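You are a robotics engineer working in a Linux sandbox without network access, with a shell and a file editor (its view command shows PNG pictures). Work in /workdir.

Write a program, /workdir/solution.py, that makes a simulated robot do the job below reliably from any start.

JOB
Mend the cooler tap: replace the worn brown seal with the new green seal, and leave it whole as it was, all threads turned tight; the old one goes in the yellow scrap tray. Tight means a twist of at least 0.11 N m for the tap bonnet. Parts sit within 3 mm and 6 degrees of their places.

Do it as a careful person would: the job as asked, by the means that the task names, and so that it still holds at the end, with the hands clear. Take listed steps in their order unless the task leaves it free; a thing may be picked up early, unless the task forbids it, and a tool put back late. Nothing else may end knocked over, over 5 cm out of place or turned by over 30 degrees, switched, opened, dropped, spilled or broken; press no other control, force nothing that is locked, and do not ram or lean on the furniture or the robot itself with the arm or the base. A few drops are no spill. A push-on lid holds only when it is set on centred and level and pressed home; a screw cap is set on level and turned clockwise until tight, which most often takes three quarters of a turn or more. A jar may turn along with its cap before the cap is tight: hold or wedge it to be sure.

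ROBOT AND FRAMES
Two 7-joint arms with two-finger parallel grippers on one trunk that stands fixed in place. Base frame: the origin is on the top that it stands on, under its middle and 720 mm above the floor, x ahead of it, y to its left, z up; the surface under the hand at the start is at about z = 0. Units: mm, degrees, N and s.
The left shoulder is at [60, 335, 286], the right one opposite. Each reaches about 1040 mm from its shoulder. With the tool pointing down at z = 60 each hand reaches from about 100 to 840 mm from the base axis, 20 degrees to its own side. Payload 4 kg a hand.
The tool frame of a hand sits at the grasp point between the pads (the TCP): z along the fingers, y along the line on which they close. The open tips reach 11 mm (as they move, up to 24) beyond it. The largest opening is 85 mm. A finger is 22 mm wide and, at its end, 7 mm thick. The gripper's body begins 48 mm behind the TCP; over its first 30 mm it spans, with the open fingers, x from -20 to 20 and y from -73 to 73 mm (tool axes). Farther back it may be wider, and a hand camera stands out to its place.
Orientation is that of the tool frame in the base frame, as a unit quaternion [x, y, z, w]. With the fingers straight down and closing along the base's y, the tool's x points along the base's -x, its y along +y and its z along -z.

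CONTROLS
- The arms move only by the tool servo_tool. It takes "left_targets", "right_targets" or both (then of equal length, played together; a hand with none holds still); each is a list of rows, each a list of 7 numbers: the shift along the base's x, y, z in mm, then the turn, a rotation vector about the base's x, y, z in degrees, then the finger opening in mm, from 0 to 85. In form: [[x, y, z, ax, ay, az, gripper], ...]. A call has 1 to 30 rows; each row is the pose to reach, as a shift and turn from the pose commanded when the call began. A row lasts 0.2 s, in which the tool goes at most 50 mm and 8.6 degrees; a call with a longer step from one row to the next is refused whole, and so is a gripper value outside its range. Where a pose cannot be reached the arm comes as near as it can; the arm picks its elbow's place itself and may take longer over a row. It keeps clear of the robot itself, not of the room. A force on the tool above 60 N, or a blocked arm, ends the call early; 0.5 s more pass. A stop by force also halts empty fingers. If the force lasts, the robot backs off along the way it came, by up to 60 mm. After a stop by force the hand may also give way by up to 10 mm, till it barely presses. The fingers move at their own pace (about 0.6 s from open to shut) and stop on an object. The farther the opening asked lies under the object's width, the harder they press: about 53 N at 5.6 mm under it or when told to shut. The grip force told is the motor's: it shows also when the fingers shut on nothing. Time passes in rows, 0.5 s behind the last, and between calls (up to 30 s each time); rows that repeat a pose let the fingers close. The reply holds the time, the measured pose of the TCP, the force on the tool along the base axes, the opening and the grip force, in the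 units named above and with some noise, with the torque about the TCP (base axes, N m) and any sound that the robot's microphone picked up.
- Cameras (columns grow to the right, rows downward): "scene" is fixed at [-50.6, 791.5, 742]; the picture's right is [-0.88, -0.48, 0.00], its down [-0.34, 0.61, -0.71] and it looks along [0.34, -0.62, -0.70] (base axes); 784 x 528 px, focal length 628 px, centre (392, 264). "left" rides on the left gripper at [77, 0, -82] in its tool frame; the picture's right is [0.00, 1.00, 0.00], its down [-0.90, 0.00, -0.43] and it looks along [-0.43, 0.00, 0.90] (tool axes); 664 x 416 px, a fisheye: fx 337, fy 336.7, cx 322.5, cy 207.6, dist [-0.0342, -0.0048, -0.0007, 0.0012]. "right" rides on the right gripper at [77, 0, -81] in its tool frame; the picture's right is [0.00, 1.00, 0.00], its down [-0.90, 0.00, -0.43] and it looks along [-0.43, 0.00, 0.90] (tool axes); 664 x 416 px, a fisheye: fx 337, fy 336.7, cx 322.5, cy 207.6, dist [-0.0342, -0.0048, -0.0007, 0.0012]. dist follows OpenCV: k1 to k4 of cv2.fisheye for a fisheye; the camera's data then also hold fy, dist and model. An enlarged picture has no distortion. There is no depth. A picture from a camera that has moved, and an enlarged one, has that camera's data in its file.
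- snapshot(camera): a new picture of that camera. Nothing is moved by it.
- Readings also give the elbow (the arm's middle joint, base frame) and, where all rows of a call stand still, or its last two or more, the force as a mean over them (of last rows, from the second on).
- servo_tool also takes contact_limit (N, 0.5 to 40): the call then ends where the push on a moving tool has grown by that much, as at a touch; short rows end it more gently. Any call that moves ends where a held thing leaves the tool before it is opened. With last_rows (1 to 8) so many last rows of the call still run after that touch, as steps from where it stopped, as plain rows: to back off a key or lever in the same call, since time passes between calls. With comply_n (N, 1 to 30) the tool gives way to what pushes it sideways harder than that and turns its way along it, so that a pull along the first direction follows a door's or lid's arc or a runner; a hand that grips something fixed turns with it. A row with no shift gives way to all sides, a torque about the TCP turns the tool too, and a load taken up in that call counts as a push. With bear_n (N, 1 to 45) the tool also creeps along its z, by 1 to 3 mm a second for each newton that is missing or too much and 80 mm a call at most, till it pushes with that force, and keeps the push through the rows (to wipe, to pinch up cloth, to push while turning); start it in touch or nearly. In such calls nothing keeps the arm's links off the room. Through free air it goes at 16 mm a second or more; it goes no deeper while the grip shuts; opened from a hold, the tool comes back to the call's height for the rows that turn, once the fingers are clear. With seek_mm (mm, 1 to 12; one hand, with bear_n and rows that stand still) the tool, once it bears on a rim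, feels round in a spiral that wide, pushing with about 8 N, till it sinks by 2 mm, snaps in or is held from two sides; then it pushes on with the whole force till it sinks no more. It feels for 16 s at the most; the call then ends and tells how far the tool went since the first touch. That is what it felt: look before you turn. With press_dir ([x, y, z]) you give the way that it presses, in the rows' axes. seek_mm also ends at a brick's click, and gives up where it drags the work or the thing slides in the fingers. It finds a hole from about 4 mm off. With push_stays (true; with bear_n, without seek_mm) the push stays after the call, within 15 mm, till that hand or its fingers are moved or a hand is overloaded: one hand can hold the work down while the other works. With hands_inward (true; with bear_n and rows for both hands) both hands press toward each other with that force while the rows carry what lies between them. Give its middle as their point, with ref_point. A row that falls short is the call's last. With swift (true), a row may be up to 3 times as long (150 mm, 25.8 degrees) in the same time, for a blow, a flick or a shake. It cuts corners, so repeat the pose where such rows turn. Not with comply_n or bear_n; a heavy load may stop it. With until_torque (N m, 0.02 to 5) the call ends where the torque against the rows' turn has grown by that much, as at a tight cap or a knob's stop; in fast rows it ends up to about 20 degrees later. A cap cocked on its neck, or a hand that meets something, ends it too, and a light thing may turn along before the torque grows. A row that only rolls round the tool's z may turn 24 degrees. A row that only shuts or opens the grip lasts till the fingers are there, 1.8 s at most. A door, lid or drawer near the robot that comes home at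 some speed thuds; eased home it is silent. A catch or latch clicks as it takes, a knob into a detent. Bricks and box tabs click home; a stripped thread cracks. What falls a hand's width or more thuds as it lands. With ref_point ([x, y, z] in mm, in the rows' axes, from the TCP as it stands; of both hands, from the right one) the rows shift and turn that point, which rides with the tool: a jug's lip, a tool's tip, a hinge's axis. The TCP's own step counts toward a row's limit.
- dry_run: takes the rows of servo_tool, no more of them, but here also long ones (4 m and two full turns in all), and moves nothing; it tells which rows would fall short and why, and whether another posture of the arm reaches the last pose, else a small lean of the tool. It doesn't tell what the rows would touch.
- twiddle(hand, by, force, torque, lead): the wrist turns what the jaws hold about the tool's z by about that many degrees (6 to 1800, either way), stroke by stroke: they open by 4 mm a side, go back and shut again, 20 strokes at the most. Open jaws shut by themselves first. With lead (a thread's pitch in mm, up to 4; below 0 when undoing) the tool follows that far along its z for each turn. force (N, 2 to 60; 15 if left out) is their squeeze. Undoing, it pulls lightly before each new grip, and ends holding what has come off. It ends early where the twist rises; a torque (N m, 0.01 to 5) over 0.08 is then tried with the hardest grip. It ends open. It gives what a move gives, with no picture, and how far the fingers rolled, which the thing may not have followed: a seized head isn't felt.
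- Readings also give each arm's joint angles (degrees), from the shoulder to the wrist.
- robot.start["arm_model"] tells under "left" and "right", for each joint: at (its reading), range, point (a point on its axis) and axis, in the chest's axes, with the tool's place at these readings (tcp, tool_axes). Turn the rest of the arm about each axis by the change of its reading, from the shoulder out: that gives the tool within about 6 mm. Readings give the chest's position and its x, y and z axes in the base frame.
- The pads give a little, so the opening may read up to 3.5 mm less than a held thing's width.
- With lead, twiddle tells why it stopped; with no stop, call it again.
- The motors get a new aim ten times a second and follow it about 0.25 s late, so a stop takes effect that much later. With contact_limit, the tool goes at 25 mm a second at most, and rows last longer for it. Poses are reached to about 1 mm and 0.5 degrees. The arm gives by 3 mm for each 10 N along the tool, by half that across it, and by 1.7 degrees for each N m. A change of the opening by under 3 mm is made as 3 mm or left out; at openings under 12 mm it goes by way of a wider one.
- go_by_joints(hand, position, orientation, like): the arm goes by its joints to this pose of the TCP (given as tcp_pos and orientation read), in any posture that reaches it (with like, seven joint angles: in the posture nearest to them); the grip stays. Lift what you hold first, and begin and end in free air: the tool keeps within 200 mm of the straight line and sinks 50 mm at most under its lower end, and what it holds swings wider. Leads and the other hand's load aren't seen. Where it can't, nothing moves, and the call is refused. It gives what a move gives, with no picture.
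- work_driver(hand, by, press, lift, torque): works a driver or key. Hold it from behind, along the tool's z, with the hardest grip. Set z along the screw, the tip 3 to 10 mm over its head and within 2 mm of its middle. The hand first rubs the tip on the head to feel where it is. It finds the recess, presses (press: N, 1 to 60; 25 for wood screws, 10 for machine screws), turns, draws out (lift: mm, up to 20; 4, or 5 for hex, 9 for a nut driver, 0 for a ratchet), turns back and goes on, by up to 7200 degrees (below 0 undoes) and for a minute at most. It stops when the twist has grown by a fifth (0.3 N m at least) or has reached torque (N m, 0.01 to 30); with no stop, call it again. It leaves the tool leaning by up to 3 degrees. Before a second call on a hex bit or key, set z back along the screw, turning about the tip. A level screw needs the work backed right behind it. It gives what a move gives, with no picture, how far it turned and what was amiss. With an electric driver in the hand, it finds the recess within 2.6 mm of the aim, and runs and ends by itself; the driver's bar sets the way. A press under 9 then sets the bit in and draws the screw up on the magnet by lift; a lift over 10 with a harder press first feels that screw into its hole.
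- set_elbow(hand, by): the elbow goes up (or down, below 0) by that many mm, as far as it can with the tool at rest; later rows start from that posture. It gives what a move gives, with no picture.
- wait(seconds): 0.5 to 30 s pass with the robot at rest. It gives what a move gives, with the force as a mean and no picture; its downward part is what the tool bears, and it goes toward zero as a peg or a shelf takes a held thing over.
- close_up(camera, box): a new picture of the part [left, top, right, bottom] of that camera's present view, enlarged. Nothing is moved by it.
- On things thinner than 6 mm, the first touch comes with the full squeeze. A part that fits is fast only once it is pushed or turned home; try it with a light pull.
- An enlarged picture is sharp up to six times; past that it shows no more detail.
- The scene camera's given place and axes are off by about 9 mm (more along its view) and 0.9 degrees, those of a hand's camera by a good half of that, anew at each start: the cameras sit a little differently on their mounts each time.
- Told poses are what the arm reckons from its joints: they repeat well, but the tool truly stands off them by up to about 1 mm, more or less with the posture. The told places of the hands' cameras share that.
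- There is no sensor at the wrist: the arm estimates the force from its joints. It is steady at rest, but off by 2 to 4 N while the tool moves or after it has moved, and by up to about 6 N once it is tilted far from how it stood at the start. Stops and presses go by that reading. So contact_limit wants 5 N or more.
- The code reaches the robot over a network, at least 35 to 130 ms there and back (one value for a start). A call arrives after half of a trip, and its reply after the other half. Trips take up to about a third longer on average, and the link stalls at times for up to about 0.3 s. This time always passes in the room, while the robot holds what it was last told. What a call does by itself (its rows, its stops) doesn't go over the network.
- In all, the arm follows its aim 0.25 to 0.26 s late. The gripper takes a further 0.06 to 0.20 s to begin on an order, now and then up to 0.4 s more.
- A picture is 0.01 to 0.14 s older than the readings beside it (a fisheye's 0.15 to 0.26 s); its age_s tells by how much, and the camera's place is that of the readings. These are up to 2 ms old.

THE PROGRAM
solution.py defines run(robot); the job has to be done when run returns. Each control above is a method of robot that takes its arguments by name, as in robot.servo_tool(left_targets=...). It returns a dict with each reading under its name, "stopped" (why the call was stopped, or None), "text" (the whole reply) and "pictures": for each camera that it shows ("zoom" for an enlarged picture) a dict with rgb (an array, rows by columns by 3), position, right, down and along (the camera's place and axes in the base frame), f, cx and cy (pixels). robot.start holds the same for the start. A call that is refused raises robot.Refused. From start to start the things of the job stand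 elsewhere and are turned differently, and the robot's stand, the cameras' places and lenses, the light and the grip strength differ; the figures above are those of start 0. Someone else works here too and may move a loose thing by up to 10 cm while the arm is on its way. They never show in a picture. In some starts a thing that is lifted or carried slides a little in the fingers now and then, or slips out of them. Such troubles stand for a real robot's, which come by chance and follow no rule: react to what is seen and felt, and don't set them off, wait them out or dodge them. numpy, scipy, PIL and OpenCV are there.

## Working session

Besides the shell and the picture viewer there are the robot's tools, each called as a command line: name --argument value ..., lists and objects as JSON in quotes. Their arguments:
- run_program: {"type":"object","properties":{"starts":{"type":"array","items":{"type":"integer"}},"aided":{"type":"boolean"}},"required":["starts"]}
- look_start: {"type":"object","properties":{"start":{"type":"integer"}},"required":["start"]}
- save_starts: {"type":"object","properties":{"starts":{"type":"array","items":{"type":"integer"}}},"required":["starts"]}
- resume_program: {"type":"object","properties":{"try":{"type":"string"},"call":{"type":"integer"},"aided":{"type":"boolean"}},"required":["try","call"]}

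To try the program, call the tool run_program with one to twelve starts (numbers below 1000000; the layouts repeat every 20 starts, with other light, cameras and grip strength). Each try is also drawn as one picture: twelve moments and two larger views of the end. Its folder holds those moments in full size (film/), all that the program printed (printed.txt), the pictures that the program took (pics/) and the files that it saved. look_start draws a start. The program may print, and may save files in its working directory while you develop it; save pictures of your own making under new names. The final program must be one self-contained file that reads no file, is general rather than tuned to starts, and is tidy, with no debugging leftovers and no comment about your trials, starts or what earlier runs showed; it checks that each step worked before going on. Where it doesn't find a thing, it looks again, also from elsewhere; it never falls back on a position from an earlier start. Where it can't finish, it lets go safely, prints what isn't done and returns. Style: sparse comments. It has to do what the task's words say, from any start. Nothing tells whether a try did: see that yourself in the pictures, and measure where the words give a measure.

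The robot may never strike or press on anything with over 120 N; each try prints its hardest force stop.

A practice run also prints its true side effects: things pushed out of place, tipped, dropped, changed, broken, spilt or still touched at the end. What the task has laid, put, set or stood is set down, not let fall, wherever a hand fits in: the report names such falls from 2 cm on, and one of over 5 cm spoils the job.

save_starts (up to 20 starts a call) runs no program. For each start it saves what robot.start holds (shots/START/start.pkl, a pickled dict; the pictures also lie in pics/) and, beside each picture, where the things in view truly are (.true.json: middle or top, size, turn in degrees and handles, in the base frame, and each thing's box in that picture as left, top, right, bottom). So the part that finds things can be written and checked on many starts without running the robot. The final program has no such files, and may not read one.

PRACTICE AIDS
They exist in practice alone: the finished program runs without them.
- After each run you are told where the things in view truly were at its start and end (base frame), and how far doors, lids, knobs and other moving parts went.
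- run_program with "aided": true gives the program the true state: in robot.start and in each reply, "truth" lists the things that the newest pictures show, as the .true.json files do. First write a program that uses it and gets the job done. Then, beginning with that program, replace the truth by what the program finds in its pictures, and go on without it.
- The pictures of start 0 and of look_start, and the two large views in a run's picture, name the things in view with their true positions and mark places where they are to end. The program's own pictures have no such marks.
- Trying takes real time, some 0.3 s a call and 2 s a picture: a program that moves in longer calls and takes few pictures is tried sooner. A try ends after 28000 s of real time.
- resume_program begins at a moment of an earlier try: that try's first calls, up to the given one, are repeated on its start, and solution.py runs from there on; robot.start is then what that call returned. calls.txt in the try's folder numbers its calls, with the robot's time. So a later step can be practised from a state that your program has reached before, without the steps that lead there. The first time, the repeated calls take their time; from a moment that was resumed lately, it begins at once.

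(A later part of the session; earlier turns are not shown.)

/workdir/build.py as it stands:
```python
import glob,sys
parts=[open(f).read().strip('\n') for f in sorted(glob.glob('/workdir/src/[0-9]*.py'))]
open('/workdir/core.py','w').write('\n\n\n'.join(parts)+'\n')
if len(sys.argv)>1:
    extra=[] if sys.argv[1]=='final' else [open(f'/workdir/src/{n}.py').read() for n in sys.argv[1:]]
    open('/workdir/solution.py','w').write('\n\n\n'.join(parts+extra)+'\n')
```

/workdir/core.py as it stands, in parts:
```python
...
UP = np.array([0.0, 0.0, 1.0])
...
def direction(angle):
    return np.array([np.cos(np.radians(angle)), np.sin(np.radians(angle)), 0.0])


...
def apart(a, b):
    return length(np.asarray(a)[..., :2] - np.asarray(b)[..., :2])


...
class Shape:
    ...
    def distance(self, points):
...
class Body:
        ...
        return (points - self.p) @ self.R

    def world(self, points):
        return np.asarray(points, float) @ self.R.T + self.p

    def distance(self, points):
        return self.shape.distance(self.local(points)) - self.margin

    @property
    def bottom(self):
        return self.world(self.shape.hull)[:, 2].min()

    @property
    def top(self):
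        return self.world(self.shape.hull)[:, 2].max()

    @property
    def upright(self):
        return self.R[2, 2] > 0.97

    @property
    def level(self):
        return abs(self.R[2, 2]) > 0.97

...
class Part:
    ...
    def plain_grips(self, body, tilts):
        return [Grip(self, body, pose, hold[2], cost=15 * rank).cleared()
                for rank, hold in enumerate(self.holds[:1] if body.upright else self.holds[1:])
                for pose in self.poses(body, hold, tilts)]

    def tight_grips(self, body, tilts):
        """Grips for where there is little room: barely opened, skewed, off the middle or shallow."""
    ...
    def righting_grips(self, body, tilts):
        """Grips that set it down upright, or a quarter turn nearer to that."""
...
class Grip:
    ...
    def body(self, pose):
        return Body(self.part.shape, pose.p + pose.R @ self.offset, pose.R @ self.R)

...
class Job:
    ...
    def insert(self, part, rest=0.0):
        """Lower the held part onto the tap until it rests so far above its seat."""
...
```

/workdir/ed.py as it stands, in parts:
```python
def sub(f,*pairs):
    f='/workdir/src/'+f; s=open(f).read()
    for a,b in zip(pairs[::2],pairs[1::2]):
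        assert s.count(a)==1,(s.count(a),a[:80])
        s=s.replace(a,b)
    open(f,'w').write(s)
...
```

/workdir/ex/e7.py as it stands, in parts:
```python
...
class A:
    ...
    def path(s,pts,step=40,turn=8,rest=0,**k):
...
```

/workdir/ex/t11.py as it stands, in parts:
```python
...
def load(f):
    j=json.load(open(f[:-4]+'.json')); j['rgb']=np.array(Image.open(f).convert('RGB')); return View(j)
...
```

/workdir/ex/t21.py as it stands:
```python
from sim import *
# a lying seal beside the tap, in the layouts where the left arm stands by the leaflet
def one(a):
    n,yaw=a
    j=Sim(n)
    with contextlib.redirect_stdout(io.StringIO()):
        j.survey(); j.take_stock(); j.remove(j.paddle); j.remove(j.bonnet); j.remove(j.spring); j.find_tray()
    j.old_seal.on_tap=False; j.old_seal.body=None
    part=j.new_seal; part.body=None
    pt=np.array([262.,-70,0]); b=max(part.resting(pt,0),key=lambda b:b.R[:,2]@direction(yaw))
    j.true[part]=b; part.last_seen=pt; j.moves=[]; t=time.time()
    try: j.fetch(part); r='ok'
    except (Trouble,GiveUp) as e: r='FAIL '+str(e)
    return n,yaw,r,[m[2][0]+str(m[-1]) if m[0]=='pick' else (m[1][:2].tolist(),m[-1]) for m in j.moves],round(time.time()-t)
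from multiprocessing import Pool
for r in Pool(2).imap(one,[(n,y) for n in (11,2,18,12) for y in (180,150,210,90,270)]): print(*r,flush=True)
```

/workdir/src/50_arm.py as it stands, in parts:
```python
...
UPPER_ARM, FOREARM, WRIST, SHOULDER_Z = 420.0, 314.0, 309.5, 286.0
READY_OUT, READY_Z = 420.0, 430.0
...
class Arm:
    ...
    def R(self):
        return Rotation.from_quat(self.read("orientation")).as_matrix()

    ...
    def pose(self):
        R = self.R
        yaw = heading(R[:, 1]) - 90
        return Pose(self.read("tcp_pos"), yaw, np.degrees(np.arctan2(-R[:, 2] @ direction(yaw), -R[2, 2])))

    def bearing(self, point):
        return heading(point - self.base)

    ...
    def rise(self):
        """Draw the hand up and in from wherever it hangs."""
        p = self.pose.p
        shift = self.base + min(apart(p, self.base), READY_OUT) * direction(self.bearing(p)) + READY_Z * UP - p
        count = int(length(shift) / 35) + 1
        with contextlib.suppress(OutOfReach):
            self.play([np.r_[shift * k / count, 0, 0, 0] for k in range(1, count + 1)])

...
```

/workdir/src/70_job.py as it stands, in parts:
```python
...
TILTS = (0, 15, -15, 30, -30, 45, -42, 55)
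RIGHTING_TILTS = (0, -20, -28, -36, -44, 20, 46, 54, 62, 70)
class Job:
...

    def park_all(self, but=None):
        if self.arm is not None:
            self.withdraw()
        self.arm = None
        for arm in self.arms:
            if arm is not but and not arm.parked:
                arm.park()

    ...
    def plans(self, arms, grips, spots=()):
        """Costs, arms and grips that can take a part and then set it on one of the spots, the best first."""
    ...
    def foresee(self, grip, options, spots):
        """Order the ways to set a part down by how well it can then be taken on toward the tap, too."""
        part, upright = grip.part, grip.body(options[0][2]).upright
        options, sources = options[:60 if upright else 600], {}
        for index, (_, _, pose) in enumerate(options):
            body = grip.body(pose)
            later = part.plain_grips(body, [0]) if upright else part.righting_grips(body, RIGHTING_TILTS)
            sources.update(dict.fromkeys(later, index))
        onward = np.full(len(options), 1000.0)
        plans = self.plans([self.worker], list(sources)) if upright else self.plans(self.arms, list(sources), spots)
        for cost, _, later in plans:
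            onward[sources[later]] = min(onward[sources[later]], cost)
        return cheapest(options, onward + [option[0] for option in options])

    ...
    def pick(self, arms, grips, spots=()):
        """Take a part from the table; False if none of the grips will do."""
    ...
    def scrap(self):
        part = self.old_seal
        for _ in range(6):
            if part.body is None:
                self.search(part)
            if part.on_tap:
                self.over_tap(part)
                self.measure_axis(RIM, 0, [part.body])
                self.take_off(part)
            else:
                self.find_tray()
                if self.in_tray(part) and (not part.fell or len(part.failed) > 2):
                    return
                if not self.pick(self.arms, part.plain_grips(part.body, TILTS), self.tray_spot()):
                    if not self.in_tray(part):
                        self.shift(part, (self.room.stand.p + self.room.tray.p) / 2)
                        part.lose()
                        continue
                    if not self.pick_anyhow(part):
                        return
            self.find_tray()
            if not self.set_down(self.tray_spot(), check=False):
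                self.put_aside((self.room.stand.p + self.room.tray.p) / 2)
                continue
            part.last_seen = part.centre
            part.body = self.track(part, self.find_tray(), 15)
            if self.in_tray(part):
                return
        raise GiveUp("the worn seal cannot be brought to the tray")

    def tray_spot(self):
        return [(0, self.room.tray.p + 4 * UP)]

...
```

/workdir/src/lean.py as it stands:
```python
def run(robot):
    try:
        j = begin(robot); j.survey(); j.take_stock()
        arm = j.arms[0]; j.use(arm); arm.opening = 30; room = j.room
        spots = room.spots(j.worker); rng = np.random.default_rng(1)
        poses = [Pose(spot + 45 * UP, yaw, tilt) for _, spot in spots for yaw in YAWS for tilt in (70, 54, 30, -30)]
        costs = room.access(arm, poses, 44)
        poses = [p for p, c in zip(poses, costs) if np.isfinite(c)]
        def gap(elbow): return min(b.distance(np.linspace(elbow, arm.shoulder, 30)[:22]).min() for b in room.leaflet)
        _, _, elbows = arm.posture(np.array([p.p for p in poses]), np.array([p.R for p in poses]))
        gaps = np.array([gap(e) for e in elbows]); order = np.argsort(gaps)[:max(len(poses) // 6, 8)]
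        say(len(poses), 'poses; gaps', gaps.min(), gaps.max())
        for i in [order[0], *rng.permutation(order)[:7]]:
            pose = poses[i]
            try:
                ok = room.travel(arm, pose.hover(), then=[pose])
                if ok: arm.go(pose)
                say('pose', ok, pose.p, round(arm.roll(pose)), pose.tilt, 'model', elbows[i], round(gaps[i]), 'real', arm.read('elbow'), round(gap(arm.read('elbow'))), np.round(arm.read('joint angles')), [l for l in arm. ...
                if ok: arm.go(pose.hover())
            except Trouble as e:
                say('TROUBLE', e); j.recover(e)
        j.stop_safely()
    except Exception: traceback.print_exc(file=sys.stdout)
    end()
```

```bash
cd /workdir; python3 build.py final; for d in runs/046_*; do echo == $d; grep -E "pose|TROUBLE|Traceback|Error" $d/printed.txt | cut -c1-230; done
```

```text
== runs/046_start251
[  108 #75] 110 poses; gaps 77.4625427568379 97.64383900630972
[  115 #78] pose True [ 320. -220.   45.] -55 30 model [266.5  75.3 548.5] 77 real [333. 128. 534.] 73 [ 38.  54. -23.  87. -18.  32.  85.] []
[  120 #82] pose True [ 360. -220.   45.] -44 30 model [269.4  83.2 553.7] 79 real [328.  132.  542.1] 76 [ 37.  53. -21.  89. -22.  24.  75.] []
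[  133 #88] pose True [ 440. -200.   45.] 144 -30 model [292.8 100.  549.3] 78 real [297.9 104.  549. ] 78 [ 45.  51.   0.  88. -49.  28. -93.] []
[  146 #94] pose True [ 360. -260.   45.] -27 30 model [244.4  62.4 552.1] 79 real [298.1  98.9 545. ] 76 [ 45.  52. -17.  89. -16.  16.  52.] []
[  154 #98] pose True [ 360. -260.   45.] -132 -30 model [150.4  -0.3 529.2] 79 real [165.9   3.  529.1] 77 [73. 55. -3. 79. 47. 40. 85.] []
[  164 #102] pose True [ 440. -240.   45.] 11 30 model [225.7  47.8 549.3] 79 real [191.   27.  546.1] 80 [ 68.  52.  14.  88. -13.  13.  -5.] []
[  168 #106] pose True [ 440. -240.   45.] -4 30 model [245.8  62.3 551. ] 79 real [252.1  66.  551.1] 78 [55. 51. -1. 89. -9. 10. 14.] []
[  176 #111] pose True [ 360. -260.   45.] 48 30 model [150.4  -0.3 529.2] 79 real [109.2 -12.  524.9] 83 [ 83.  55.  15.  80.  25.  34. -80.] []
== runs/046_start252
[  110 #77] 838 poses; gaps 78.97837910416204 175.17400226665012
[  124 #81] pose True [ 680. -180.   45.] 54 54 model [285.6 -13.  373.8] 79 real [250.8 -36.2 367.9] 93 [ 63.  78.  23.  41.  38.  53. -98.] []
[  136 #86] pose True [ 460. -220.   45.] -51 54 model [370.2 124.4 480.3] 93 real [472.8 302.1 361.1] 73 [  5.  80. -61.  80.  15.  24.  73.] []
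[  144 #91] pose True [ 620. -140.   45.] -50 54 model [418.1 189.6 454. ] 83 real [449.1 272.  436. ] 92 [  9.  70. -25.  70. -51.  37. 115.] []
[  149 #95] pose True [ 560. -260.   45.] -40 30 model [349.3  78.1 456.5] 89 real [353.   82.3 457.1] 88 [ 41.  66.   0.  52. -32.  46.  68.] []
[  154 #99] pose True [ 500. -140.   45.] -58 54 model [398.2 177.2 482.2] 94 real [439.  272.9 459. ] 99 [ 10.  66. -27.  82. -48.  40. 125.] []
[  164 #103] pose True [ 440. -180.   45.] 83 -30 model [356.7  80.3 446.8] 84 real [314.1  29.  432.9] 91 [ 51.  69.  31.  49. -56.  87. -50.] []
[  173 #107] pose True [ 480. -300.   45.] -49 30 model [326.   52.1 454.1] 94 real [348.1  72.  453. ] 88 [ 43.  67. -10.  50. -22.  50.  72.] []
[  184 #112] pose True [ 360. -360.   45.] 111 -30 model [294.2  -2.1 391.4] 82 real [273.9 -18.1 387. ] 88 [ 59.  76.  21.  30. -52.  77. -86.] []
== runs/046_start258
[  108 #74] 523 poses; gaps 80.04071863454902 135.59401729607058
[  120 #78] pose True [ 560. -220.   45.] 63 54 model [216.5 -42.9 399.3] 80 real [196.9 -50.9 399. ] 85 [  71.   74.   11.   50.   51.   61. -112.] []
[  127 #82] pose True [ 600. -220.   45.] 1 30 model [313.3  70.8 498.2] 83 real [377.9 132.1 478. ] 75 [ 33.  63. -29.  66.  49.  30. -33.] []
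[  134 #86] pose True [ 480. -220.   45.] 83 54 model [179.6 -67.8 348. ] 83 real [171.  -71.  349.9] 86 [  75.   81.   10.   32.   43.   84. -114.] []
[  148 #92] pose True [ 520. -220.   45.] -115 -30 model [239.5 -11.2 452.6] 84 real [265.    1.9 452.1] 79 [59. 67. -9. 50. 42. 63. 83.] []
[  150 #93] pose False [ 380. -300.   45.] 123 -30 model [292.   40.3 482.5] 81 real [242.   16.8 501. ] 94 [ 61.  59. -10.  47.  40.  73.  88.] []
[  164 #98] pose True [ 540. -340.   45.] 39 54 model [206.2 -41.7 415.7] 85 real [181.1 -52.1 414.2] 91 [  73.   72.   12.   56.   63.   37. -105.] []
[  169 #102] pose True [ 560. -180.   45.] 61 70 model [203.5 -53.5 379.3] 81 real [145.9 -73.9 368.9] 95 [  79.   78.   22.   60.   60.   60. -130.] []
[  179 #106] TROUBLE the left arm was stopped: stopped in row 5 (left hand): the arm was blocked; the commanded pose is now the measured one
Traceback (most recent call last):
<run_path>.Blocked: the left arm was stopped: stopped in row 5 (left hand): the arm was blocked; the commanded pose is now the measured one
Traceback (most recent call last):
<run_path>.Blocked: the left arm was stopped: stopped in row 2 (left hand): the arm was blocked (upper arm on something outside); the commanded pose is now the measured one
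== runs/046_start262
[  112 #75] 481 poses; gaps 79.24302159844763 129.62779247188791
[  123 #78] pose True [ 360. -220.   45.] 106 -30 model [302.3  69.2 508.9] 79 real [242.  13. 494.] 87 [ 61.  60.  29.  72. -62.  68. -57.] []
[  138 #83] pose True [ 480. -260.   45.] -110 -30 model [215.6 -32.4 430.4] 82 real [208.  -36.1 431.1] 84 [69. 70.  7. 42. 25. 66. 89.] []
[  151 #89] pose True [ 560. -220.   45.] 33 30 model [266.   30.3 496.1] 83 real [238.   10.  492.9] 88 [ 62.  60.  14.  66.  15.  32. -53.] []
[  162 #94] pose True [ 400. -220.   45.] -62 30 model [308.4  82.5 517.2] 80 real [346.8 120.  511.1] 75 [ 37.  58. -15.  74. -24.  44.  93.] []
[  172 #99] pose True [ 520. -260.   45.] 52 30 model [236.6 -11.4 455.3] 81 real [193.3 -35.  447. ] 90 [ 71.  67.  22.  52.   8.  50. -69.] []
[  177 #103] pose True [ 460. -340.   45.] 59 30 model [200.2 -53.1 385.7] 80 real [176.  -63.  380.9] 86 [ 74.  76.  22.  28.   8.  67. -73.] []
[  184 #107] pose True [ 520. -300.   45.] 9 30 model [265.3  25.1 489.1] 81 real [268.   27.  490.1] 81 [ 56.  61.   1.  64.  11.  27. -20.] []
[  193 #111] pose True [ 400. -220.   45.] 118 -30 model [308.4  82.5 517.2] 80 real [315.1  87.9 516.9] 79 [ 44.  57.  -1.  74. -40.  48. -78.] []
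== runs/046_start263
[  114 #74] 899 poses; gaps 82.2269458984751 189.49407623844382
[  125 #78] pose True [ 560. -300.   45.] -53 54 model [397.7  97.9 377.5] 82 real [416.8 126.  375.9] 72 [ 31.  78. -13.  42. -51.  54. 102.] []
[  131 #82] pose True [ 440. -160.   45.] -68 54 model [391.5 150.8 471.1] 98 real [424.2 213.  460.9] 83 [ 19.  66. -18.  77. -49.  54. 128.] []
[  136 #86] pose True [ 520. -220.   45.] -55 54 model [393.6 134.1 449.2] 94 real [424.1 187.  442. ] 79 [ 22.  68. -17.  68. -55.  46. 118.] []
[  141 #90] pose True [ 480. -220.   45.] -67 54 model [397.8 123.6 425.8] 89 real [427.1 170.  415.9] 73 [ 24.  72. -17.  58. -45.  60. 117.] []
[  151 #94] pose True [ 440. -160.   45.] 82 -30 model [357.8  90.9 460.5] 110 real [313.   34.1 444.1] 125 [ 50.  67.  32.  54. -56.  85. -47.] []
[  163 #99] pose True [ 340. -300.   45.] -69 70 model [370.9  58.4 362.4] 95 real [399.2  91.2 358.1] 80 [ 36.  80. -13.  53. -60.  73. 129.] []
[  169 #103] pose True [ 360. -260.   45.] -87 54 model [366.8  54.1 363.9] 97 real [379.   67.2 365. ] 91 [ 40.  79.  -6.  37. -45.  86. 120.] []
[  174 #107] pose True [ 420. -320.   45.] -74 54 model [373.6  53.8 326.7] 90 real [383.   63.1 330. ] 86 [ 40.  84.  -5.  25. -50.  81. 107.] []
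== runs/046_start271
[  114 #75] 203 poses; gaps 77.73000250044443 104.30222312499389
[  128 #79] pose True [ 440. -200.   45.] 144 -30 model [292.8 100.1 549.3] 78 real [235.  40. 535.] 76 [ 60.  53.  27.  89. -74.  43. -78.] []
[  133 #83] pose True [ 460. -120.   45.] 123 -30 model [329.8 145.7 549.9] 78 real [283.9  77.9 538.1] 75 [ 49.  53.  26.  89. -67.  54. -61.] []
[  142 #87] pose True [240. -20.  45.] 3 -30 model [216.4  35.9 541.8] 79 real [195.   24.3 541.2] 80 [67. 53.  9. 85. -7. 74.  5.] []
[  150 #91] pose True [ 280. -180.   45.] -68 30 model [263.8  82.2 556.9] 81 real [333.  142.1 545.1] 76 [ 36.  52. -26.  90. -13.  37.  93.] []
[  157 #95] pose True [ 440. -240.   45.] 11 30 model [225.7  47.8 549.2] 80 real [174.9  17.  542.9] 83 [ 71.  52.  19.  88. -29.  14.   9.] []
[  163 #99] pose True [ 500. -140.   45.] -28 30 model [308.4 130.9 559.8] 81 real [339.8 168.9 554.9] 79 [ 31.  50. -13.  92. -30.  16.  66.] []
[  169 #103] pose True [ 480. -220.   45.] 8 30 model [249.7  60.9 546.7] 78 real [207.1  30.  542.1] 80 [ 65.  52.  17.  87. -32.  14.  16.] []
[  176 #107] pose True [ 240. -100.   45.] -38 -30 model [143.  -13.8 512.5] 79 real [ 97.2 -26.1 507.9] 85 [85. 58. 18. 73.  1. 76. 32.] []
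```

```bash
cd /workdir; tail -22 runs/046_start258/trace.txt | cut -c1-190; tail -30 runs/046_start258/printed.txt | cut -c1-260 | grep -v '^ *$'; sed -n '/#81 /,/#88 /p' runs/046_start252/trace.txt | cut -c1-190
```

```text
#82 t127 go/run servo_tool left [599.4, -220.4, 45.0] F[-1.1, -0.2, -1.2] T[0.24, -0.09, 0.07] w29.9 j[ 33  63 -29  66  49  30 -33] | pad[350.0, -83.0, 97.0]/0 bon[350.0, -62.0, 69.0]/0 new[
#83 t128 go/run servo_tool left [584.5, -203.7, 150.2] F[-0.4, 0.0, 0.0] T[0.22, -0.1, 0.16] w29.9 j[ 30  53 -33  68  44  38 -29] | pad[350.0, -83.0, 97.0]/0 bon[350.0, -62.0, 69.0]/0 new[22
#85 t133 go/travel servo_tool left [448.3, -238.1, 149.4] F[-0.6, -1.3, 0.1] T[0.19, -0.01, 0.07] w29.9 j[  78   75    9   27   43   94 -107] | pad[350.0, -83.0, 97.0]/0 bon[350.0, -62.0, 69
#86 t134 go/run servo_tool left [480.3, -220.1, 45.4] F[-0.8, -0.3, 0.8] T[0.17, -0.01, -0.34] w29.9 j[  75   81   10   32   43   84 -114] | pad[350.0, -83.0, 97.0]/0 bon[350.0, -62.0, 69.0]
#87 t136 go/run servo_tool left [448.5, -238.2, 150.3] F[-0.9, -0.4, 1.6] T[0.03, 0.11, -0.15] w29.9 j[  78   75   10   27   42   94 -107] | pad[350.0, -83.0, 97.0]/0 bon[350.0, -62.0, 69.0]
#89 t140 go/travel servo_tool left [407.5, -191.1, 136.6] F[0.0, 0.2, -0.5] T[0.02, -0.07, -0.19] w29.9 j[ 23  55 -56  79  43  52   7] | pad[350.0, -83.0, 97.0]/0 bon[350.0, -62.0, 69.0]/0 n
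#90 t145 go/travel servo_tool left [497.3, -225.8, 149.6] F[0.0, -0.1, 0.6] T[0.25, -0.09, -0.14] w29.9 j[ 50  65 -46  46  71  85  79] | pad[350.0, -83.0, 97.0]/0 bon[350.0, -62.0, 69.0]/0 n
#91 t147 travel/run set_elbow left [497.2, -225.9, 149.9] F[-1.4, 0.5, 0.5] T[0.07, -0.14, -0.01] w29.9 j[ 60  59 -10  47  40  73  88] | pad[350.0, -83.0, 97.0]/0 bon[350.0, -62.0, 69.0]/0 n
#92 t148 go/run servo_tool left [520.7, -219.5, 43.9] F[-0.2, 0.0, 1.9] T[0.26, 0.03, 0.0] w29.9 j[59 67 -9 50 42 63 83] | pad[350.0, -83.0, 97.0]/0 bon[350.0, -62.0, 69.0]/0 new[223.0, -22.
#93 t150 go/run servo_tool left [498.1, -226.3, 150.4] F[-0.5, -0.5, 1.0] T[0.3, -0.11, -0.03] w29.9 j[ 61  59 -10  47  40  73  88] | pad[350.0, -83.0, 97.0]/0 bon[350.0, -62.0, 69.0]/0 new[
#95 t155 go/travel servo_tool left [484.5, -242.2, 179.6] F[-0.5, -0.3, 0.7] T[0.21, -0.18, 0.0] w29.9 j[ 42  54 -19  48   5  66  39] | pad[350.0, -83.0, 97.0]/0 bon[350.0, -62.0, 69.0]/0 ne
#96 t159 go/travel servo_tool left [504.4, -331.1, 149.4] F[-1.5, -0.1, -0.3] T[0.08, -0.29, 0.02] w29.9 j[ 94  69  56  64  -7  29 -60] | pad[350.0, -83.0, 97.0]/0 bon[350.0, -62.0, 69.0]/0 
#97 t162 travel/run set_elbow left [504.4, -330.7, 148.9] F[-1.2, -0.4, -0.2] T[0.18, -0.21, 0.1] w29.9 j[  75   60    8   63   61   42 -100] | pad[350.0, -83.0, 97.0]/0 bon[350.0, -62.0, 69
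#98 t164 go/run servo_tool left [540.2, -339.8, 45.1] F[-1.3, 1.4, -0.9] T[-0.07, -0.33, -0.17] w29.9 j[  73   72   12   56   63   37 -105] | pad[350.0, -83.0, 97.0]/0 bon[350.0, -62.0, 69.0
#99 t166 go/run servo_tool left [504.3, -331.0, 150.1] F[-1.3, -0.3, -0.2] T[0.32, -0.28, 0.05] w29.9 j[ 75  60   8  62  61  43 -99] | pad[350.0, -83.0, 97.0]/0 bon[350.0, -62.0, 69.0]/0 new
#101 t168 go/travel servo_tool left [519.3, -190.8, 149.9] F[-0.9, 0.2, -0.3] T[0.05, -0.21, 0.0] w29.9 j[  83   67   22   66   58   64 -124] | pad[350.0, -83.0, 97.0]/0 bon[350.0, -62.0, 69
#102 t169 go/run servo_tool left [560.6, -180.0, 44.9] F[0.1, -0.4, 0.1] T[0.26, -0.02, 0.11] w29.9 j[  79   78   22   60   60   60 -130] | pad[350.0, -83.0, 97.0]/0 bon[350.0, -62.0, 69.0]/
#103 t171 go/run servo_tool left [519.3, -191.1, 150.2] F[-0.5, 0.4, 0.5] T[0.15, -0.08, -0.27] w29.9 j[  83   66   21   65   58   65 -123] | pad[350.0, -83.0, 97.0]/0 bon[350.0, -62.0, 69.0
#105 t177 go/travel servo_tool left [488.9, -104.3, 149.9] F[0.9, 0.2, -0.7] T[0.17, 0.04, 0.07] w29.9 j[ -2  58 -43  87 150 -40 -74] | pad[350.0, -83.0, 97.0]/0 bon[350.0, -62.0, 69.0]/0 ne
#106 t179 rise/unwind servo_tool left [441.9, -63.1, 242.7] F[-0.6, 0.0, -0.7] T[0.09, -0.08, 0.32] w29.9 j[-10  44 -47  96 147 -44 -77] | pad[350.0, -83.0, 97.0]/0 bon[350.0, -62.0, 69.0]/0
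#107 t180 nudge/grip servo_tool left [442.3, -63.2, 241.8] F[-0.4, 0.2, -0.4] T[0.18, 0.01, 0.31] w43.9 j[-10  44 -47  96 147 -44 -77] | pad[350.0, -83.0, 97.0]/0 bon[350.0, -62.0, 69.0]/0 n
#108 t181 rise/unwind servo_tool left [434.8, -63.3, 246.9] F[0.7, 0.0, 0.3] T[0.25, 0.11, 0.16] w43.9 j[-10  43 -47  96 147 -45 -77] | pad[350.0, -83.0, 97.0]/0 bon[350.0, -62.0, 69.0]/0 ne
  File "solution.py", line 810, in unwind
    self.rise()
    ~~~~~~~~~^^
  File "solution.py", line 793, in rise
    self.play([np.r_[shift * k / count, 0, 0, 0] for k in range(1, count + 1)])
    ~~~~~~~~~^^^^^^^^^^^^^^^^^^^^^^^^^^^^^^^^^^^^^^^^^^^^^^^^^^^^^^^^^^^^^^^^^^
  File "solution.py", line 719, in play
    raise Blocked(f"the {self.name} arm was stopped: {stopped}")
<run_path>.Blocked: the left arm was stopped: stopped in row 5 (left hand): the arm was blocked; the commanded pose is now the measured one
During handling of the above exception, another exception occurred:
Traceback (most recent call last):
  File "solution.py", line 2103, in run
    say('TROUBLE', e); j.recover(e)
                       ~~~~~~~~~^^^
  File "solution.py", line 1932, in recover
    arm.unwind()
    ~~~~~~~~~~^^
  File "solution.py", line 810, in unwind
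    self.rise()
    ~~~~~~~~~^^
  File "solution.py", line 793, in rise
    self.play([np.r_[shift * k / count, 0, 0, 0] for k in range(1, count + 1)])
    ~~~~~~~~~^^^^^^^^^^^^^^^^^^^^^^^^^^^^^^^^^^^^^^^^^^^^^^^^^^^^^^^^^^^^^^^^^^
  File "solution.py", line 719, in play
    raise Blocked(f"the {self.name} arm was stopped: {stopped}")
<run_path>.Blocked: the left arm was stopped: stopped in row 2 (left hand): the arm was blocked (upper arm on something outside); the commanded pose is now the measured one
[  181 #108] END real 196 | blue tap paddle [350.0, -83.0, 97.0] tilt 0 yaw 0.0 tap bonnet [350.0, -62.0, 69.0] tilt 0 yaw 0.0 None None new green seal [223.0, -22.0, 31.0] tilt 0 yaw -98.0
#81 t124 go/run servo_tool left [680.3, -180.5, 44.7] F[0.5, 0.6, 0.0] T[0.03, -0.08, 0.08] w29.7 j[ 63  78  23  41  38  53 -98] | pad[350.0, -83.0, 97.0]/0 bon[350.0, -62.0, 69.0]/0 new[358
#82 t125 go/run servo_tool left [644.7, -189.2, 150.6] F[1.2, 0.6, 0.2] T[-0.17, -0.04, -0.06] w29.7 j[ 66  67  21  46  39  58 -94] | pad[350.0, -83.0, 97.0]/0 bon[350.0, -62.0, 69.0]/0 new[
#84 t132 go/travel servo_tool left [469.2, -184.7, 149.7] F[-0.5, 0.1, 0.1] T[-0.09, -0.18, 0.26] w29.7 j[ -4  84 -87  83  50  41  42] | pad[350.0, -83.0, 97.0]/0 bon[350.0, -62.0, 69.0]/0 n
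#85 t134 travel/run set_elbow left [469.4, -184.7, 149.6] F[-0.3, 1.0, -0.3] T[-0.29, -0.3, 0.28] w29.7 j[ -1  70 -65  83  11  32  69] | pad[350.0, -83.0, 97.0]/0 bon[350.0, -62.0, 69.0]/0 n
#86 t136 go/run servo_tool left [460.0, -220.2, 45.0] F[-0.6, 1.2, 0.0] T[-0.14, -0.3, 0.19] w29.7 j[  5  80 -61  80  15  24  73] | pad[350.0, -83.0, 97.0]/0 bon[350.0, -62.0, 69.0]/0 new[35
#87 t138 go/run servo_tool left [469.3, -184.2, 150.5] F[-0.6, 1.0, -0.2] T[-0.08, -0.2, 0.05] w29.7 j[ -1  70 -65  83  12  32  69] | pad[350.0, -83.0, 97.0]/0 bon[350.0, -62.0, 69.0]/0 new[
#88 t140 travel/run set_elbow left [469.2, -184.4, 150.2] F[-0.5, 1.7, 0.1] T[-0.19, -0.27, 0.25] w29.7 j[ 14  54 -28  84 -49  41 113] | pad[350.0, -83.0, 97.0]/0 bon[350.0, -62.0, 69.0]/0 n
```

View /workdir/runs/046_start258/film.png

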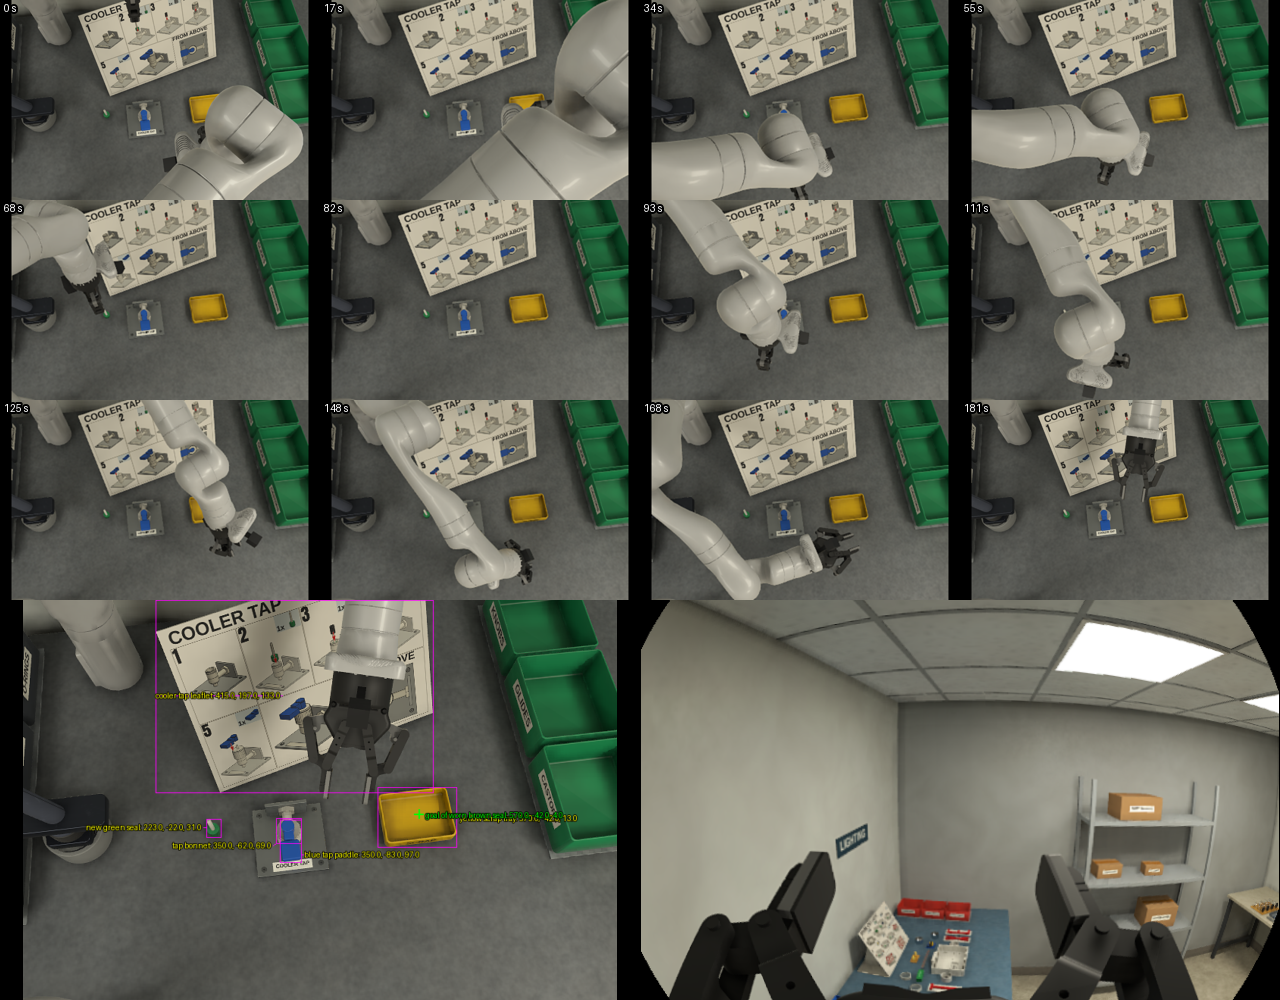

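```bash
cd /workdir; cat > /tmp/e1.py <<'E'
from ed import *
sub('50_arm.py',
'''        """Draw the hand up and in from wherever it hangs."""
        p = self.pose.p
        shift = self.base + min(apart(p, self.base), READY_OUT) * direction(self.bearing(p)) + READY_Z * UP - p
''','''        """Draw the hand up from wherever it hangs, and in if the wrist is far out."""
        p = self.pose.p
        wrist = p - WRIST * self.R[:, 2]
        shift = (READY_Z - p[2]) * UP - max(apart(wrist, self.base) - READY_OUT, 0) * direction(self.bearing(wrist))
''','by=100','by=200')
E
PYTHONPATH=. python3 /tmp/e1.py
python3 - <<'E'
import sys,pickle,numpy as np; sys.path.insert(0,'/workdir')
from scipy.spatial.transform import Rotation
for n in range(20):
    s=pickle.load(open(f'/workdir/shots/{n}/start.pkl','rb'))
    print(n,[(np.round(s[h+'_tcp_pos']).tolist(),np.round(Rotation.from_quat(s[h+'_orientation']).as_matrix()[:,2],2).tolist()) for h in('left','right')])
E
sed -i 's/rng.permutation(order)\[:7\]/rng.permutation(order)[:15]/' src/lean.py; python3 build.py dev lean
```

```text
0 [([374.0, 503.0, 329.0], [0.0, 0.0, -1.0]), ([372.0, 57.0, 335.0], [0.0, 0.0, -1.0])]
1 [([426.0, 172.0, 350.0], [0.0, 0.0, -1.0]), ([429.0, -166.0, 279.0], [0.0, -0.0, -1.0])]
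2 [([445.0, 116.0, 326.0], [-0.0, 0.0, -1.0]), ([411.0, -205.0, 378.0], [0.0, 0.0, -1.0])]
3 [([440.0, 136.0, 285.0], [0.0, 0.0, -1.0]), ([455.0, -298.0, 281.0], [0.0, 0.0, -1.0])]
4 [([440.0, 632.0, 318.0], [0.0, 0.0, -1.0]), ([374.0, 44.0, 332.0], [0.0, 0.0, -1.0])]
5 [([434.0, 452.0, 386.0], [0.0, 0.0, -1.0]), ([376.0, 22.0, 355.0], [0.0, 0.0, -1.0])]
6 [([410.0, 475.0, 280.0], [0.0, 0.0, -1.0]), ([372.0, 54.0, 277.0], [0.0, 0.0, -1.0])]
7 [([543.0, -12.0, 290.0], [0.0, 0.0, -1.0]), ([433.0, -453.0, 384.0], [0.0, -0.0, -1.0])]
8 [([337.0, 468.0, 372.0], [0.0, 0.0, -1.0]), ([376.0, 13.0, 332.0], [-0.0, 0.0, -1.0])]
9 [([439.0, 138.0, 296.0], [0.0, 0.0, -1.0]), ([431.0, -164.0, 287.0], [0.0, 0.0, -1.0])]
10 [([541.0, -52.0, 302.0], [0.0, 0.0, -1.0]), ([501.0, -561.0, 278.0], [0.0, 0.0, -1.0])]
11 [([446.0, 114.0, 296.0], [0.0, 0.0, -1.0]), ([465.0, -280.0, 336.0], [0.0, 0.0, -1.0])]
12 [([538.0, 78.0, 336.0], [0.0, 0.0, -1.0]), ([397.0, -234.0, 382.0], [0.0, -0.0, -1.0])]
13 [([361.0, 105.0, 356.0], [0.0, 0.0, -1.0]), ([367.0, -277.0, 351.0], [0.0, 0.0, -1.0])]
14 [([450.0, 550.0, 358.0], [0.0, -0.0, -1.0]), ([373.0, 52.0, 302.0], [0.0, 0.0, -1.0])]
15 [([388.0, 551.0, 386.0], [0.0, 0.0, -1.0]), ([375.0, 36.0, 256.0], [0.0, 0.0, -1.0])]
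16 [([362.0, 106.0, 368.0], [0.0, -0.0, -1.0]), ([463.0, -386.0, 332.0], [0.0, -0.0, -1.0])]
17 [([439.0, 135.0, 308.0], [0.0, 0.0, -1.0]), ([429.0, -167.0, 311.0], [0.0, 0.0, -1.0])]
18 [([369.0, 72.0, 350.0], [0.0, 0.0, -1.0]), ([465.0, -282.0, 329.0], [0.0, -0.0, -1.0])]
19 [([415.0, 470.0, 324.0], [-0.0, 0.0, -1.0]), ([376.0, 10.0, 376.0], [0.0, 0.0, -1.0])]
```

run_program --starts '[258,252,263,262,253,256]' --aided true

```text
start 258: the program ran to its end; ended at 259 s after 146 calls; force stops 0; side effects: none; picture: runs/047_start258/film.png
truly, at the start (base frame, mm): new green seal middle [223.0, -22.0, 31.0], turned -98.0 degrees; tap bonnet middle [350.0, -62.0, 69.0], turned 0.0 degrees; blue tap paddle middle [350.0, -83.0, 97.0], turned 0.0 degrees; yellow scrap tray inside top [570.0, -42.0, 4.0], turned 0.0 degrees; cooler tap leaflet middle [415.0, 197.0, 133.0], turned 15.0 degrees; yellow scrap tray middle [570.0, -42.0, 13.0], turned 0.0 degrees
truly, at the end (base frame, mm): new green seal middle [223.0, -22.0, 31.0], turned -98.0 degrees; tap bonnet middle [350.0, -62.0, 69.0], turned 0.0 degrees; blue tap paddle middle [350.0, -83.0, 97.0], turned 0.0 degrees; yellow scrap tray inside top [570.0, -42.0, 4.0], turned 0.0 degrees; cooler tap leaflet middle [415.0, 197.0, 133.0], turned 15.0 degrees

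start 252: the program ran to its end; ended at 272 s after 153 calls; force stops 0; side effects: none; picture: runs/047_start252/film.png
truly, at the start (base frame, mm): new green seal middle [358.0, -167.0, 31.0], turned -79.0 degrees; tap bonnet middle [350.0, -62.0, 69.0], turned 0.0 degrees; blue tap paddle middle [350.0, -83.0, 97.0], turned 0.0 degrees; yellow scrap tray inside top [570.0, -42.0, 4.0], turned 0.0 degrees; cooler tap leaflet middle [450.0, 174.0, 133.0], turned 11.0 degrees; yellow scrap tray middle [570.0, -42.0, 13.0], turned 0.0 degrees
truly, at the end (base frame, mm): new green seal middle [358.0, -167.0, 31.0], turned -79.0 degrees; tap bonnet middle [350.0, -62.0, 69.0], turned 0.0 degrees; blue tap paddle middle [350.0, -83.0, 97.0], turned 0.0 degrees; yellow scrap tray inside top [570.0, -42.0, 4.0], turned 0.0 degrees; cooler tap leaflet middle [450.0, 174.0, 133.0], turned 11.0 degrees

start 263: the program ran to its end; ended at 308 s after 161 calls; force stops 0; side effects: none; picture: runs/047_start263/film.png
truly, at the start (base frame, mm): new green seal middle [175.0, 21.0, 31.0], turned 116.0 degrees; tap bonnet middle [350.0, -62.0, 69.0], turned 0.0 degrees; blue tap paddle middle [350.0, -83.0, 97.0], turned 0.0 degrees; yellow scrap tray inside top [570.0, -42.0, 4.0], turned 0.0 degrees; cooler tap leaflet middle [433.0, 213.0, 133.0], turned -15.0 degrees; yellow scrap tray middle [570.0, -42.0, 13.0], turned 0.0 degrees
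truly, at the end (base frame, mm): new green seal middle [175.0, 21.0, 31.0], turned 116.0 degrees; tap bonnet middle [350.0, -62.0, 69.0], turned 0.0 degrees; blue tap paddle middle [350.0, -83.0, 97.0], turned 0.0 degrees; yellow scrap tray inside top [570.0, -42.0, 4.0], turned 0.0 degrees; cooler tap leaflet middle [433.0, 213.0, 133.0], turned -15.0 degrees

start 262: the program ran to its end; ended at 276 s after 153 calls; force stops 0; side effects: none; picture: runs/047_start262/film.png
truly, at the start (base frame, mm): new green seal middle [444.0, -33.0, 31.0], turned -104.0 degrees; tap bonnet middle [350.0, -62.0, 69.0], turned 0.0 degrees; blue tap paddle middle [350.0, -83.0, 97.0], turned 0.0 degrees; yellow scrap tray inside top [570.0, -42.0, 4.0], turned 0.0 degrees; cooler tap leaflet middle [401.0, 229.0, 133.0], turned 16.0 degrees; yellow scrap tray middle [570.0, -42.0, 13.0], turned 0.0 degrees
truly, at the end (base frame, mm): new green seal middle [444.0, -33.0, 31.0], turned -104.0 degrees; tap bonnet middle [350.0, -62.0, 69.0], turned 0.0 degrees; blue tap paddle middle [350.0, -83.0, 97.0], turned 0.0 degrees; yellow scrap tray inside top [570.0, -42.0, 4.0], turned 0.0 degrees; cooler tap leaflet middle [401.0, 229.0, 133.0], turned 16.0 degrees

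start 253: the program ran to its end; ended at 166 s after 107 calls; force stops 0; side effects: none; picture: runs/047_start253/film.png
truly, at the start (base frame, mm): new green seal middle [234.0, -54.0, 31.0], turned 153.0 degrees; tap bonnet middle [350.0, -62.0, 69.0], turned 0.0 degrees; blue tap paddle middle [350.0, -83.0, 97.0], turned 0.0 degrees; yellow scrap tray inside top [570.0, -42.0, 4.0], turned 0.0 degrees; cooler tap leaflet middle [467.0, 236.0, 133.0], turned -18.0 degrees; yellow scrap tray middle [570.0, -42.0, 13.0], turned 0.0 degrees
truly, at the end (base frame, mm): new green seal middle [234.0, -54.0, 31.0], turned 153.0 degrees; tap bonnet middle [350.0, -62.0, 69.0], turned 0.0 degrees; blue tap paddle middle [350.0, -83.0, 97.0], turned 0.0 degrees; yellow scrap tray inside top [570.0, -42.0, 4.0], turned 0.0 degrees

start 256: the program ran to its end; ended at 272 s after 161 calls; force stops 0; side effects: none; picture: runs/047_start256/film.png
truly, at the start (base frame, mm): new green seal middle [360.0, -188.0, 31.0], turned -52.0 degrees; tap bonnet middle [350.0, -62.0, 69.0], turned 0.0 degrees; blue tap paddle middle [350.0, -83.0, 97.0], turned 0.0 degrees; yellow scrap tray inside top [570.0, -42.0, 4.0], turned 0.0 degrees; cooler tap leaflet middle [473.0, 248.0, 133.0], turned -21.0 degrees; yellow scrap tray middle [570.0, -42.0, 13.0], turned 0.0 degrees
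truly, at the end (base frame, mm): new green seal middle [360.0, -188.0, 31.0], turned -52.0 degrees; tap bonnet middle [350.0, -62.0, 69.0], turned 0.0 degrees; blue tap paddle middle [350.0, -83.0, 97.0], turned 0.0 degrees; yellow scrap tray inside top [570.0, -42.0, 4.0], turned 0.0 degrees; cooler tap leaflet middle [473.0, 248.0, 133.0], turned -21.0 degrees
```

```bash
cd /workdir; python3 build.py final; for d in runs/047_*; do echo == $d $(grep -c "pose True" $d/printed.txt) $(grep -c "pose False" $d/printed.txt); grep -E "TROUBLE|Traceback|Error|REFUSED|leant|hardest|Blocked" $d/printed.txt | cut -c1-230; grep "pose True" $d/printed.txt | sed 's/.*real \[[^]]*\] \([0-9]*\).*/\1/' | tr '\n' ' '; echo; done; tail -12 runs/047_start253/trace.txt | cut -c1-170; grep -h "outside" runs/047_*/trace.txt | cut -c1-150
```

```text
== runs/047_start252 15 0
[  269 #149] TROUBLE the left arm wound up on its way
89 82 67 79 79 74 97 77 91 77 91 86 113 83 105 
== runs/047_start253 5 1
[  118 #78] pose True [ 600. -220.   45.] -59 70 model [442.2 162.9 334.9] 91 real [453.1 187.2 333.9] 80 [ 21.  84.  -9.  43. -70.  68. 122.] ['hardest press of base, trunk or arm so far: 51 N']
[  120 #82] pose False [ 640. -240.   45.] 135 -30 model [391.7  92.5 386. ] 133 real [443.9 222.1 419. ] 94 [ 16.  72.  -9.  50. -67.  71. 117.] ['hardest press of base, trunk or arm so far: 51 N']
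[  124 #85] pose True [ 520. -300.   45.] -66 70 model [415.5 108.  259.4] 102 real [425.  122.  262.1] 96 [ 30.  94. -11.  18. -61.  79. 109.] ['hardest press of base, trunk or arm so far: 51 N']
[  129 #89] pose True [ 440. -240.   45.] -64 70 model [408.7 118.9 387.3] 122 real [431.3 155.8 381.9] 105 [ 26.  77. -11.  63. -68.  68. 135.] ['hardest press of base, trunk or arm so far: 51 N']
[  135 #93] pose True [ 520. -180.   45.] -72 30 model [371.7 111.9 463.9] 146 real [361.   97.  464.9] 151 [ 38.  65.   9.  55. -42.  65. 105.] ['hardest press of base, trunk or arm so far: 51 N']
[  149 #99] pose True [ 600. -300.   45.] 139 -30 model [368.5  58.5 372.4] 145 real [357.   46.1 376. ] 151 [  44.   77.   18.   25.  -45.   62. -117.] ['hardest press of base, trunk or arm so far: 51 N']
[  162 #105] TROUBLE the left arm was stopped: stopped in row 19 (left hand): the arm was blocked (upper arm on something outside); the commanded pose is now the measured one
Traceback (most recent call last):
<run_path>.Blocked: the left arm was stopped: stopped in row 19 (left hand): the arm was blocked (upper arm on something outside); the commanded pose is now the measured one
Traceback (most recent call last):
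<run_path>.Blocked: the left arm was stopped: stopped in row 10 (left hand): the arm was blocked; the commanded pose is now the measured one
80 96 105 151 151 
== runs/047_start256 16 0
92 181 159 130 106 143 180 131 127 138 102 157 139 175 119 175 
== runs/047_start258 16 0
79 70 69 87 97 79 93 78 92 83 80 94 77 81 101 88 
== runs/047_start262 16 0
82 88 86 75 79 92 64 71 74 96 93 72 82 72 67 79 
== runs/047_start263 15 0
[  172 #98] TROUBLE the left arm fell short
71 104 81 75 80 64 67 100 113 95 116 88 70 95 77 
#92 t133 go/travel servo_tool left [531.5, -161.3, 150.5] F[0.4, -0.6, -0.4] T[0.07, 0.0, 0.0] w29.9 j[ 37  57  10  50 -39  76 100] | pad[350.0, -83.0, 97.0]/0 bon[350.0,
#93 t135 go/run servo_tool left [519.4, -179.3, 44.4] F[0.2, -0.9, -0.5] T[0.1, 0.14, -0.13] w29.9 j[ 38  65   9  55 -42  65 105] | pad[350.0, -83.0, 97.0]/0 bon[350.0, -
#94 t136 go/run servo_tool left [531.3, -161.0, 150.7] F[-0.2, -0.4, -0.2] T[0.13, 0.14, 0.0] w29.9 j[ 37  58  11  50 -41  76 100] | pad[350.0, -83.0, 97.0]/0 bon[350.0, 
#96 t141 go/travel servo_tool left [531.1, -160.8, 149.4] F[0.4, 0.2, -0.8] T[-0.04, 0.09, -0.22] w29.9 j[ 50  68  41  22 -43 100 -48] | pad[350.0, -83.0, 97.0]/0 bon[350
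#97 t146 go/travel servo_tool left [600.4, -277.4, 150.7] F[-1.6, 0.0, -0.7] T[-0.01, -0.15, 0.1] w29.9 j[  48   70   43   27  -67   75 -116] | pad[350.0, -83.0, 97.0]/0 
#98 t147 travel/run set_elbow left [600.6, -277.5, 151.2] F[-0.2, -0.1, -1.4] T[-0.07, 0.05, 0.04] w29.9 j[  44   68   20   27  -45   70 -119] | pad[350.0, -83.0, 97.0]/0
#99 t149 go/run servo_tool left [599.9, -299.8, 44.2] F[0.4, -0.1, 0.6] T[0.13, 0.01, 0.04] w29.7 j[  44   77   18   25  -45   62 -117] | pad[350.0, -83.0, 97.0]/0 bon[35
#100 t151 go/run servo_tool left [599.8, -277.6, 150.9] F[1.1, -1.4, -0.1] T[0.37, 0.17, -0.09] w29.9 j[  44   69   19   25  -43   71 -121] | pad[350.0, -83.0, 97.0]/0 bo
#104 t158 go/travel servo_tool left [480.7, -173.6, 190.9] F[1.2, -0.5, 0.0] T[0.13, 0.23, 0.04] w29.9 j[ 67  40  21  76  -2  46 -30] | pad[350.0, -83.0, 97.0]/0 bon[350.
#105 t162 go/travel servo_tool left [551.5, -297.3, 163.9] F[0.7, -0.2, 0.4] T[0.13, 0.09, 0.07] w29.7 j[ 10  81 -71  60  12  32  72] | pad[350.0, -83.0, 97.0]/0 bon[350.
#106 t163 nudge/grip servo_tool left [551.6, -296.9, 163.6] F[0.7, -0.5, 0.2] T[0.14, 0.09, 0.08] w43.7 j[ 10  81 -71  60  12  32  72] | pad[350.0, -83.0, 97.0]/0 bon[350
#107 t166 rise/unwind servo_tool left [362.4, -183.8, 423.5] F[2.5, -0.4, -0.6] T[0.17, 0.16, -0.14] w43.9 j[-11  44 -84  94   0  28  51] | pad[350.0, -83.0, 97.0]/0 bon[
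```

```bash
cd /workdir; cat > /tmp/e1.py <<'E'
from ed import *
sub('70_job.py',
'''    def park_all(self, but=None):
''','''    @property
    def free_arms(self):
        """The arms that may handle parts: not a spare one whose elbow could swing into the leaflet."""
        return [arm for arm in self.arms
                if arm is self.worker or all(body.distance(arm.shoulder) > 280 for body in self.room.leaflet)]

    def park_all(self, but=None):
''',
'''        plans = self.plans([self.worker], list(sources)) if upright else self.plans(self.arms, list(sources), spots)
        for cost, _, later in plans:
''','''        arms, spots = ([self.worker], ()) if upright else (self.free_arms, spots)
        for cost, _, later in self.plans(arms, list(sources), spots):
''',
'''        return not body.upright and self.pick(self.arms, part.righting_grips(body, RIGHTING_TILTS), handy) \\
            or self.pick(self.arms, part.plain_grips(body, TILTS), spots) \\
            or self.pick(self.arms, part.tight_grips(body, TILTS), spots)
''','''        if not body.upright and self.pick(self.free_arms, part.righting_grips(body, RIGHTING_TILTS), handy):
            return True
        spare = [arm for arm in self.arms if arm not in self.free_arms]
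        return any(self.pick(arms, grips(body, TILTS), spots)
                   for arms in (self.free_arms, spare) for grips in (part.plain_grips, part.tight_grips))
''',
'''if not self.pick(self.arms, part.plain_grips(part.body, TILTS), self.tray_spot()):''',
'''if not self.pick(self.free_arms, part.plain_grips(part.body, TILTS), self.tray_spot()):''')
E
PYTHONPATH=. python3 /tmp/e1.py; python3 build.py final; cd ex; timeout 570 python3 t21.py
```

```text
11 180 ok ['r0', ([590.0, -314.0], 0), 'r46', ([200.0, -60.0], -44), 'r0'] 15
11 150 ok ['r-20', ([580.0, -280.0], 70), 'r0'] 4
11 210 ok ['r0', ([598.0, -311.0], 0), 'r46', ([200.0, -60.0], -44), 'r0'] 14
11 90 ok ['r-28', ([580.0, -280.0], 62), 'r0'] 4
11 270 ok ['r0', ([588.0, -245.0], 0), 'r46', ([200.0, -100.0], -44), 'r0'] 17
2 180 ok ['r0', ([626.0, -205.0], 0), 'r46', ([440.0, -280.0], -44), 'r0'] 16
2 150 ok ['r-20', ([600.0, -180.0], 70), 'r0'] 4
2 210 ok ['r0', ([626.0, -205.0], 0), 'r46', ([440.0, -280.0], -44), 'r0'] 16
2 90 ok ['r-20', ([600.0, -180.0], 70), 'r0'] 4
2 270 ok ['r0', ([600.0, -144.0], 0), 'r46', ([420.0, -320.0], -44), 'r0'] 18
18 180 ok ['r0', ([570.0, -314.0], 0), 'r46', ([460.0, -300.0], -44), 'r0'] 14
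18 150 ok ['r-28', ([560.0, -280.0], 62), 'r0'] 4
18 210 ok ['r0', ([570.0, -314.0], 0), 'r46', ([460.0, -300.0], -44), 'r0'] 13
18 90 ok ['r0', ([560.0, -316.0], 0), 'r54', ([200.0, -100.0], -36), 'r0'] 16
18 270 ok ['r0', ([560.0, -244.0], 0), 'r54', ([200.0, -100.0], -36), 'r0'] 17
12 180 ok ['r0', ([598.0, -211.0], 0), 'r46', ([580.0, -180.0], -44), 'r0'] 15
12 150 ok ['r-20', ([580.0, -180.0], 70), 'r0'] 4
12 210 ok ['r0', ([598.0, -211.0], 0), 'r46', ([580.0, -180.0], -44), 'r0'] 15
12 90 ok ['r0', ([554.0, -205.0], 0), 'r-20', ([580.0, -180.0], 70), 'r0'] 13
12 270 ok ['r0', ([580.0, -144.0], 0), 'r46', ([500.0, -320.0], -44), 'r0'] 15
```

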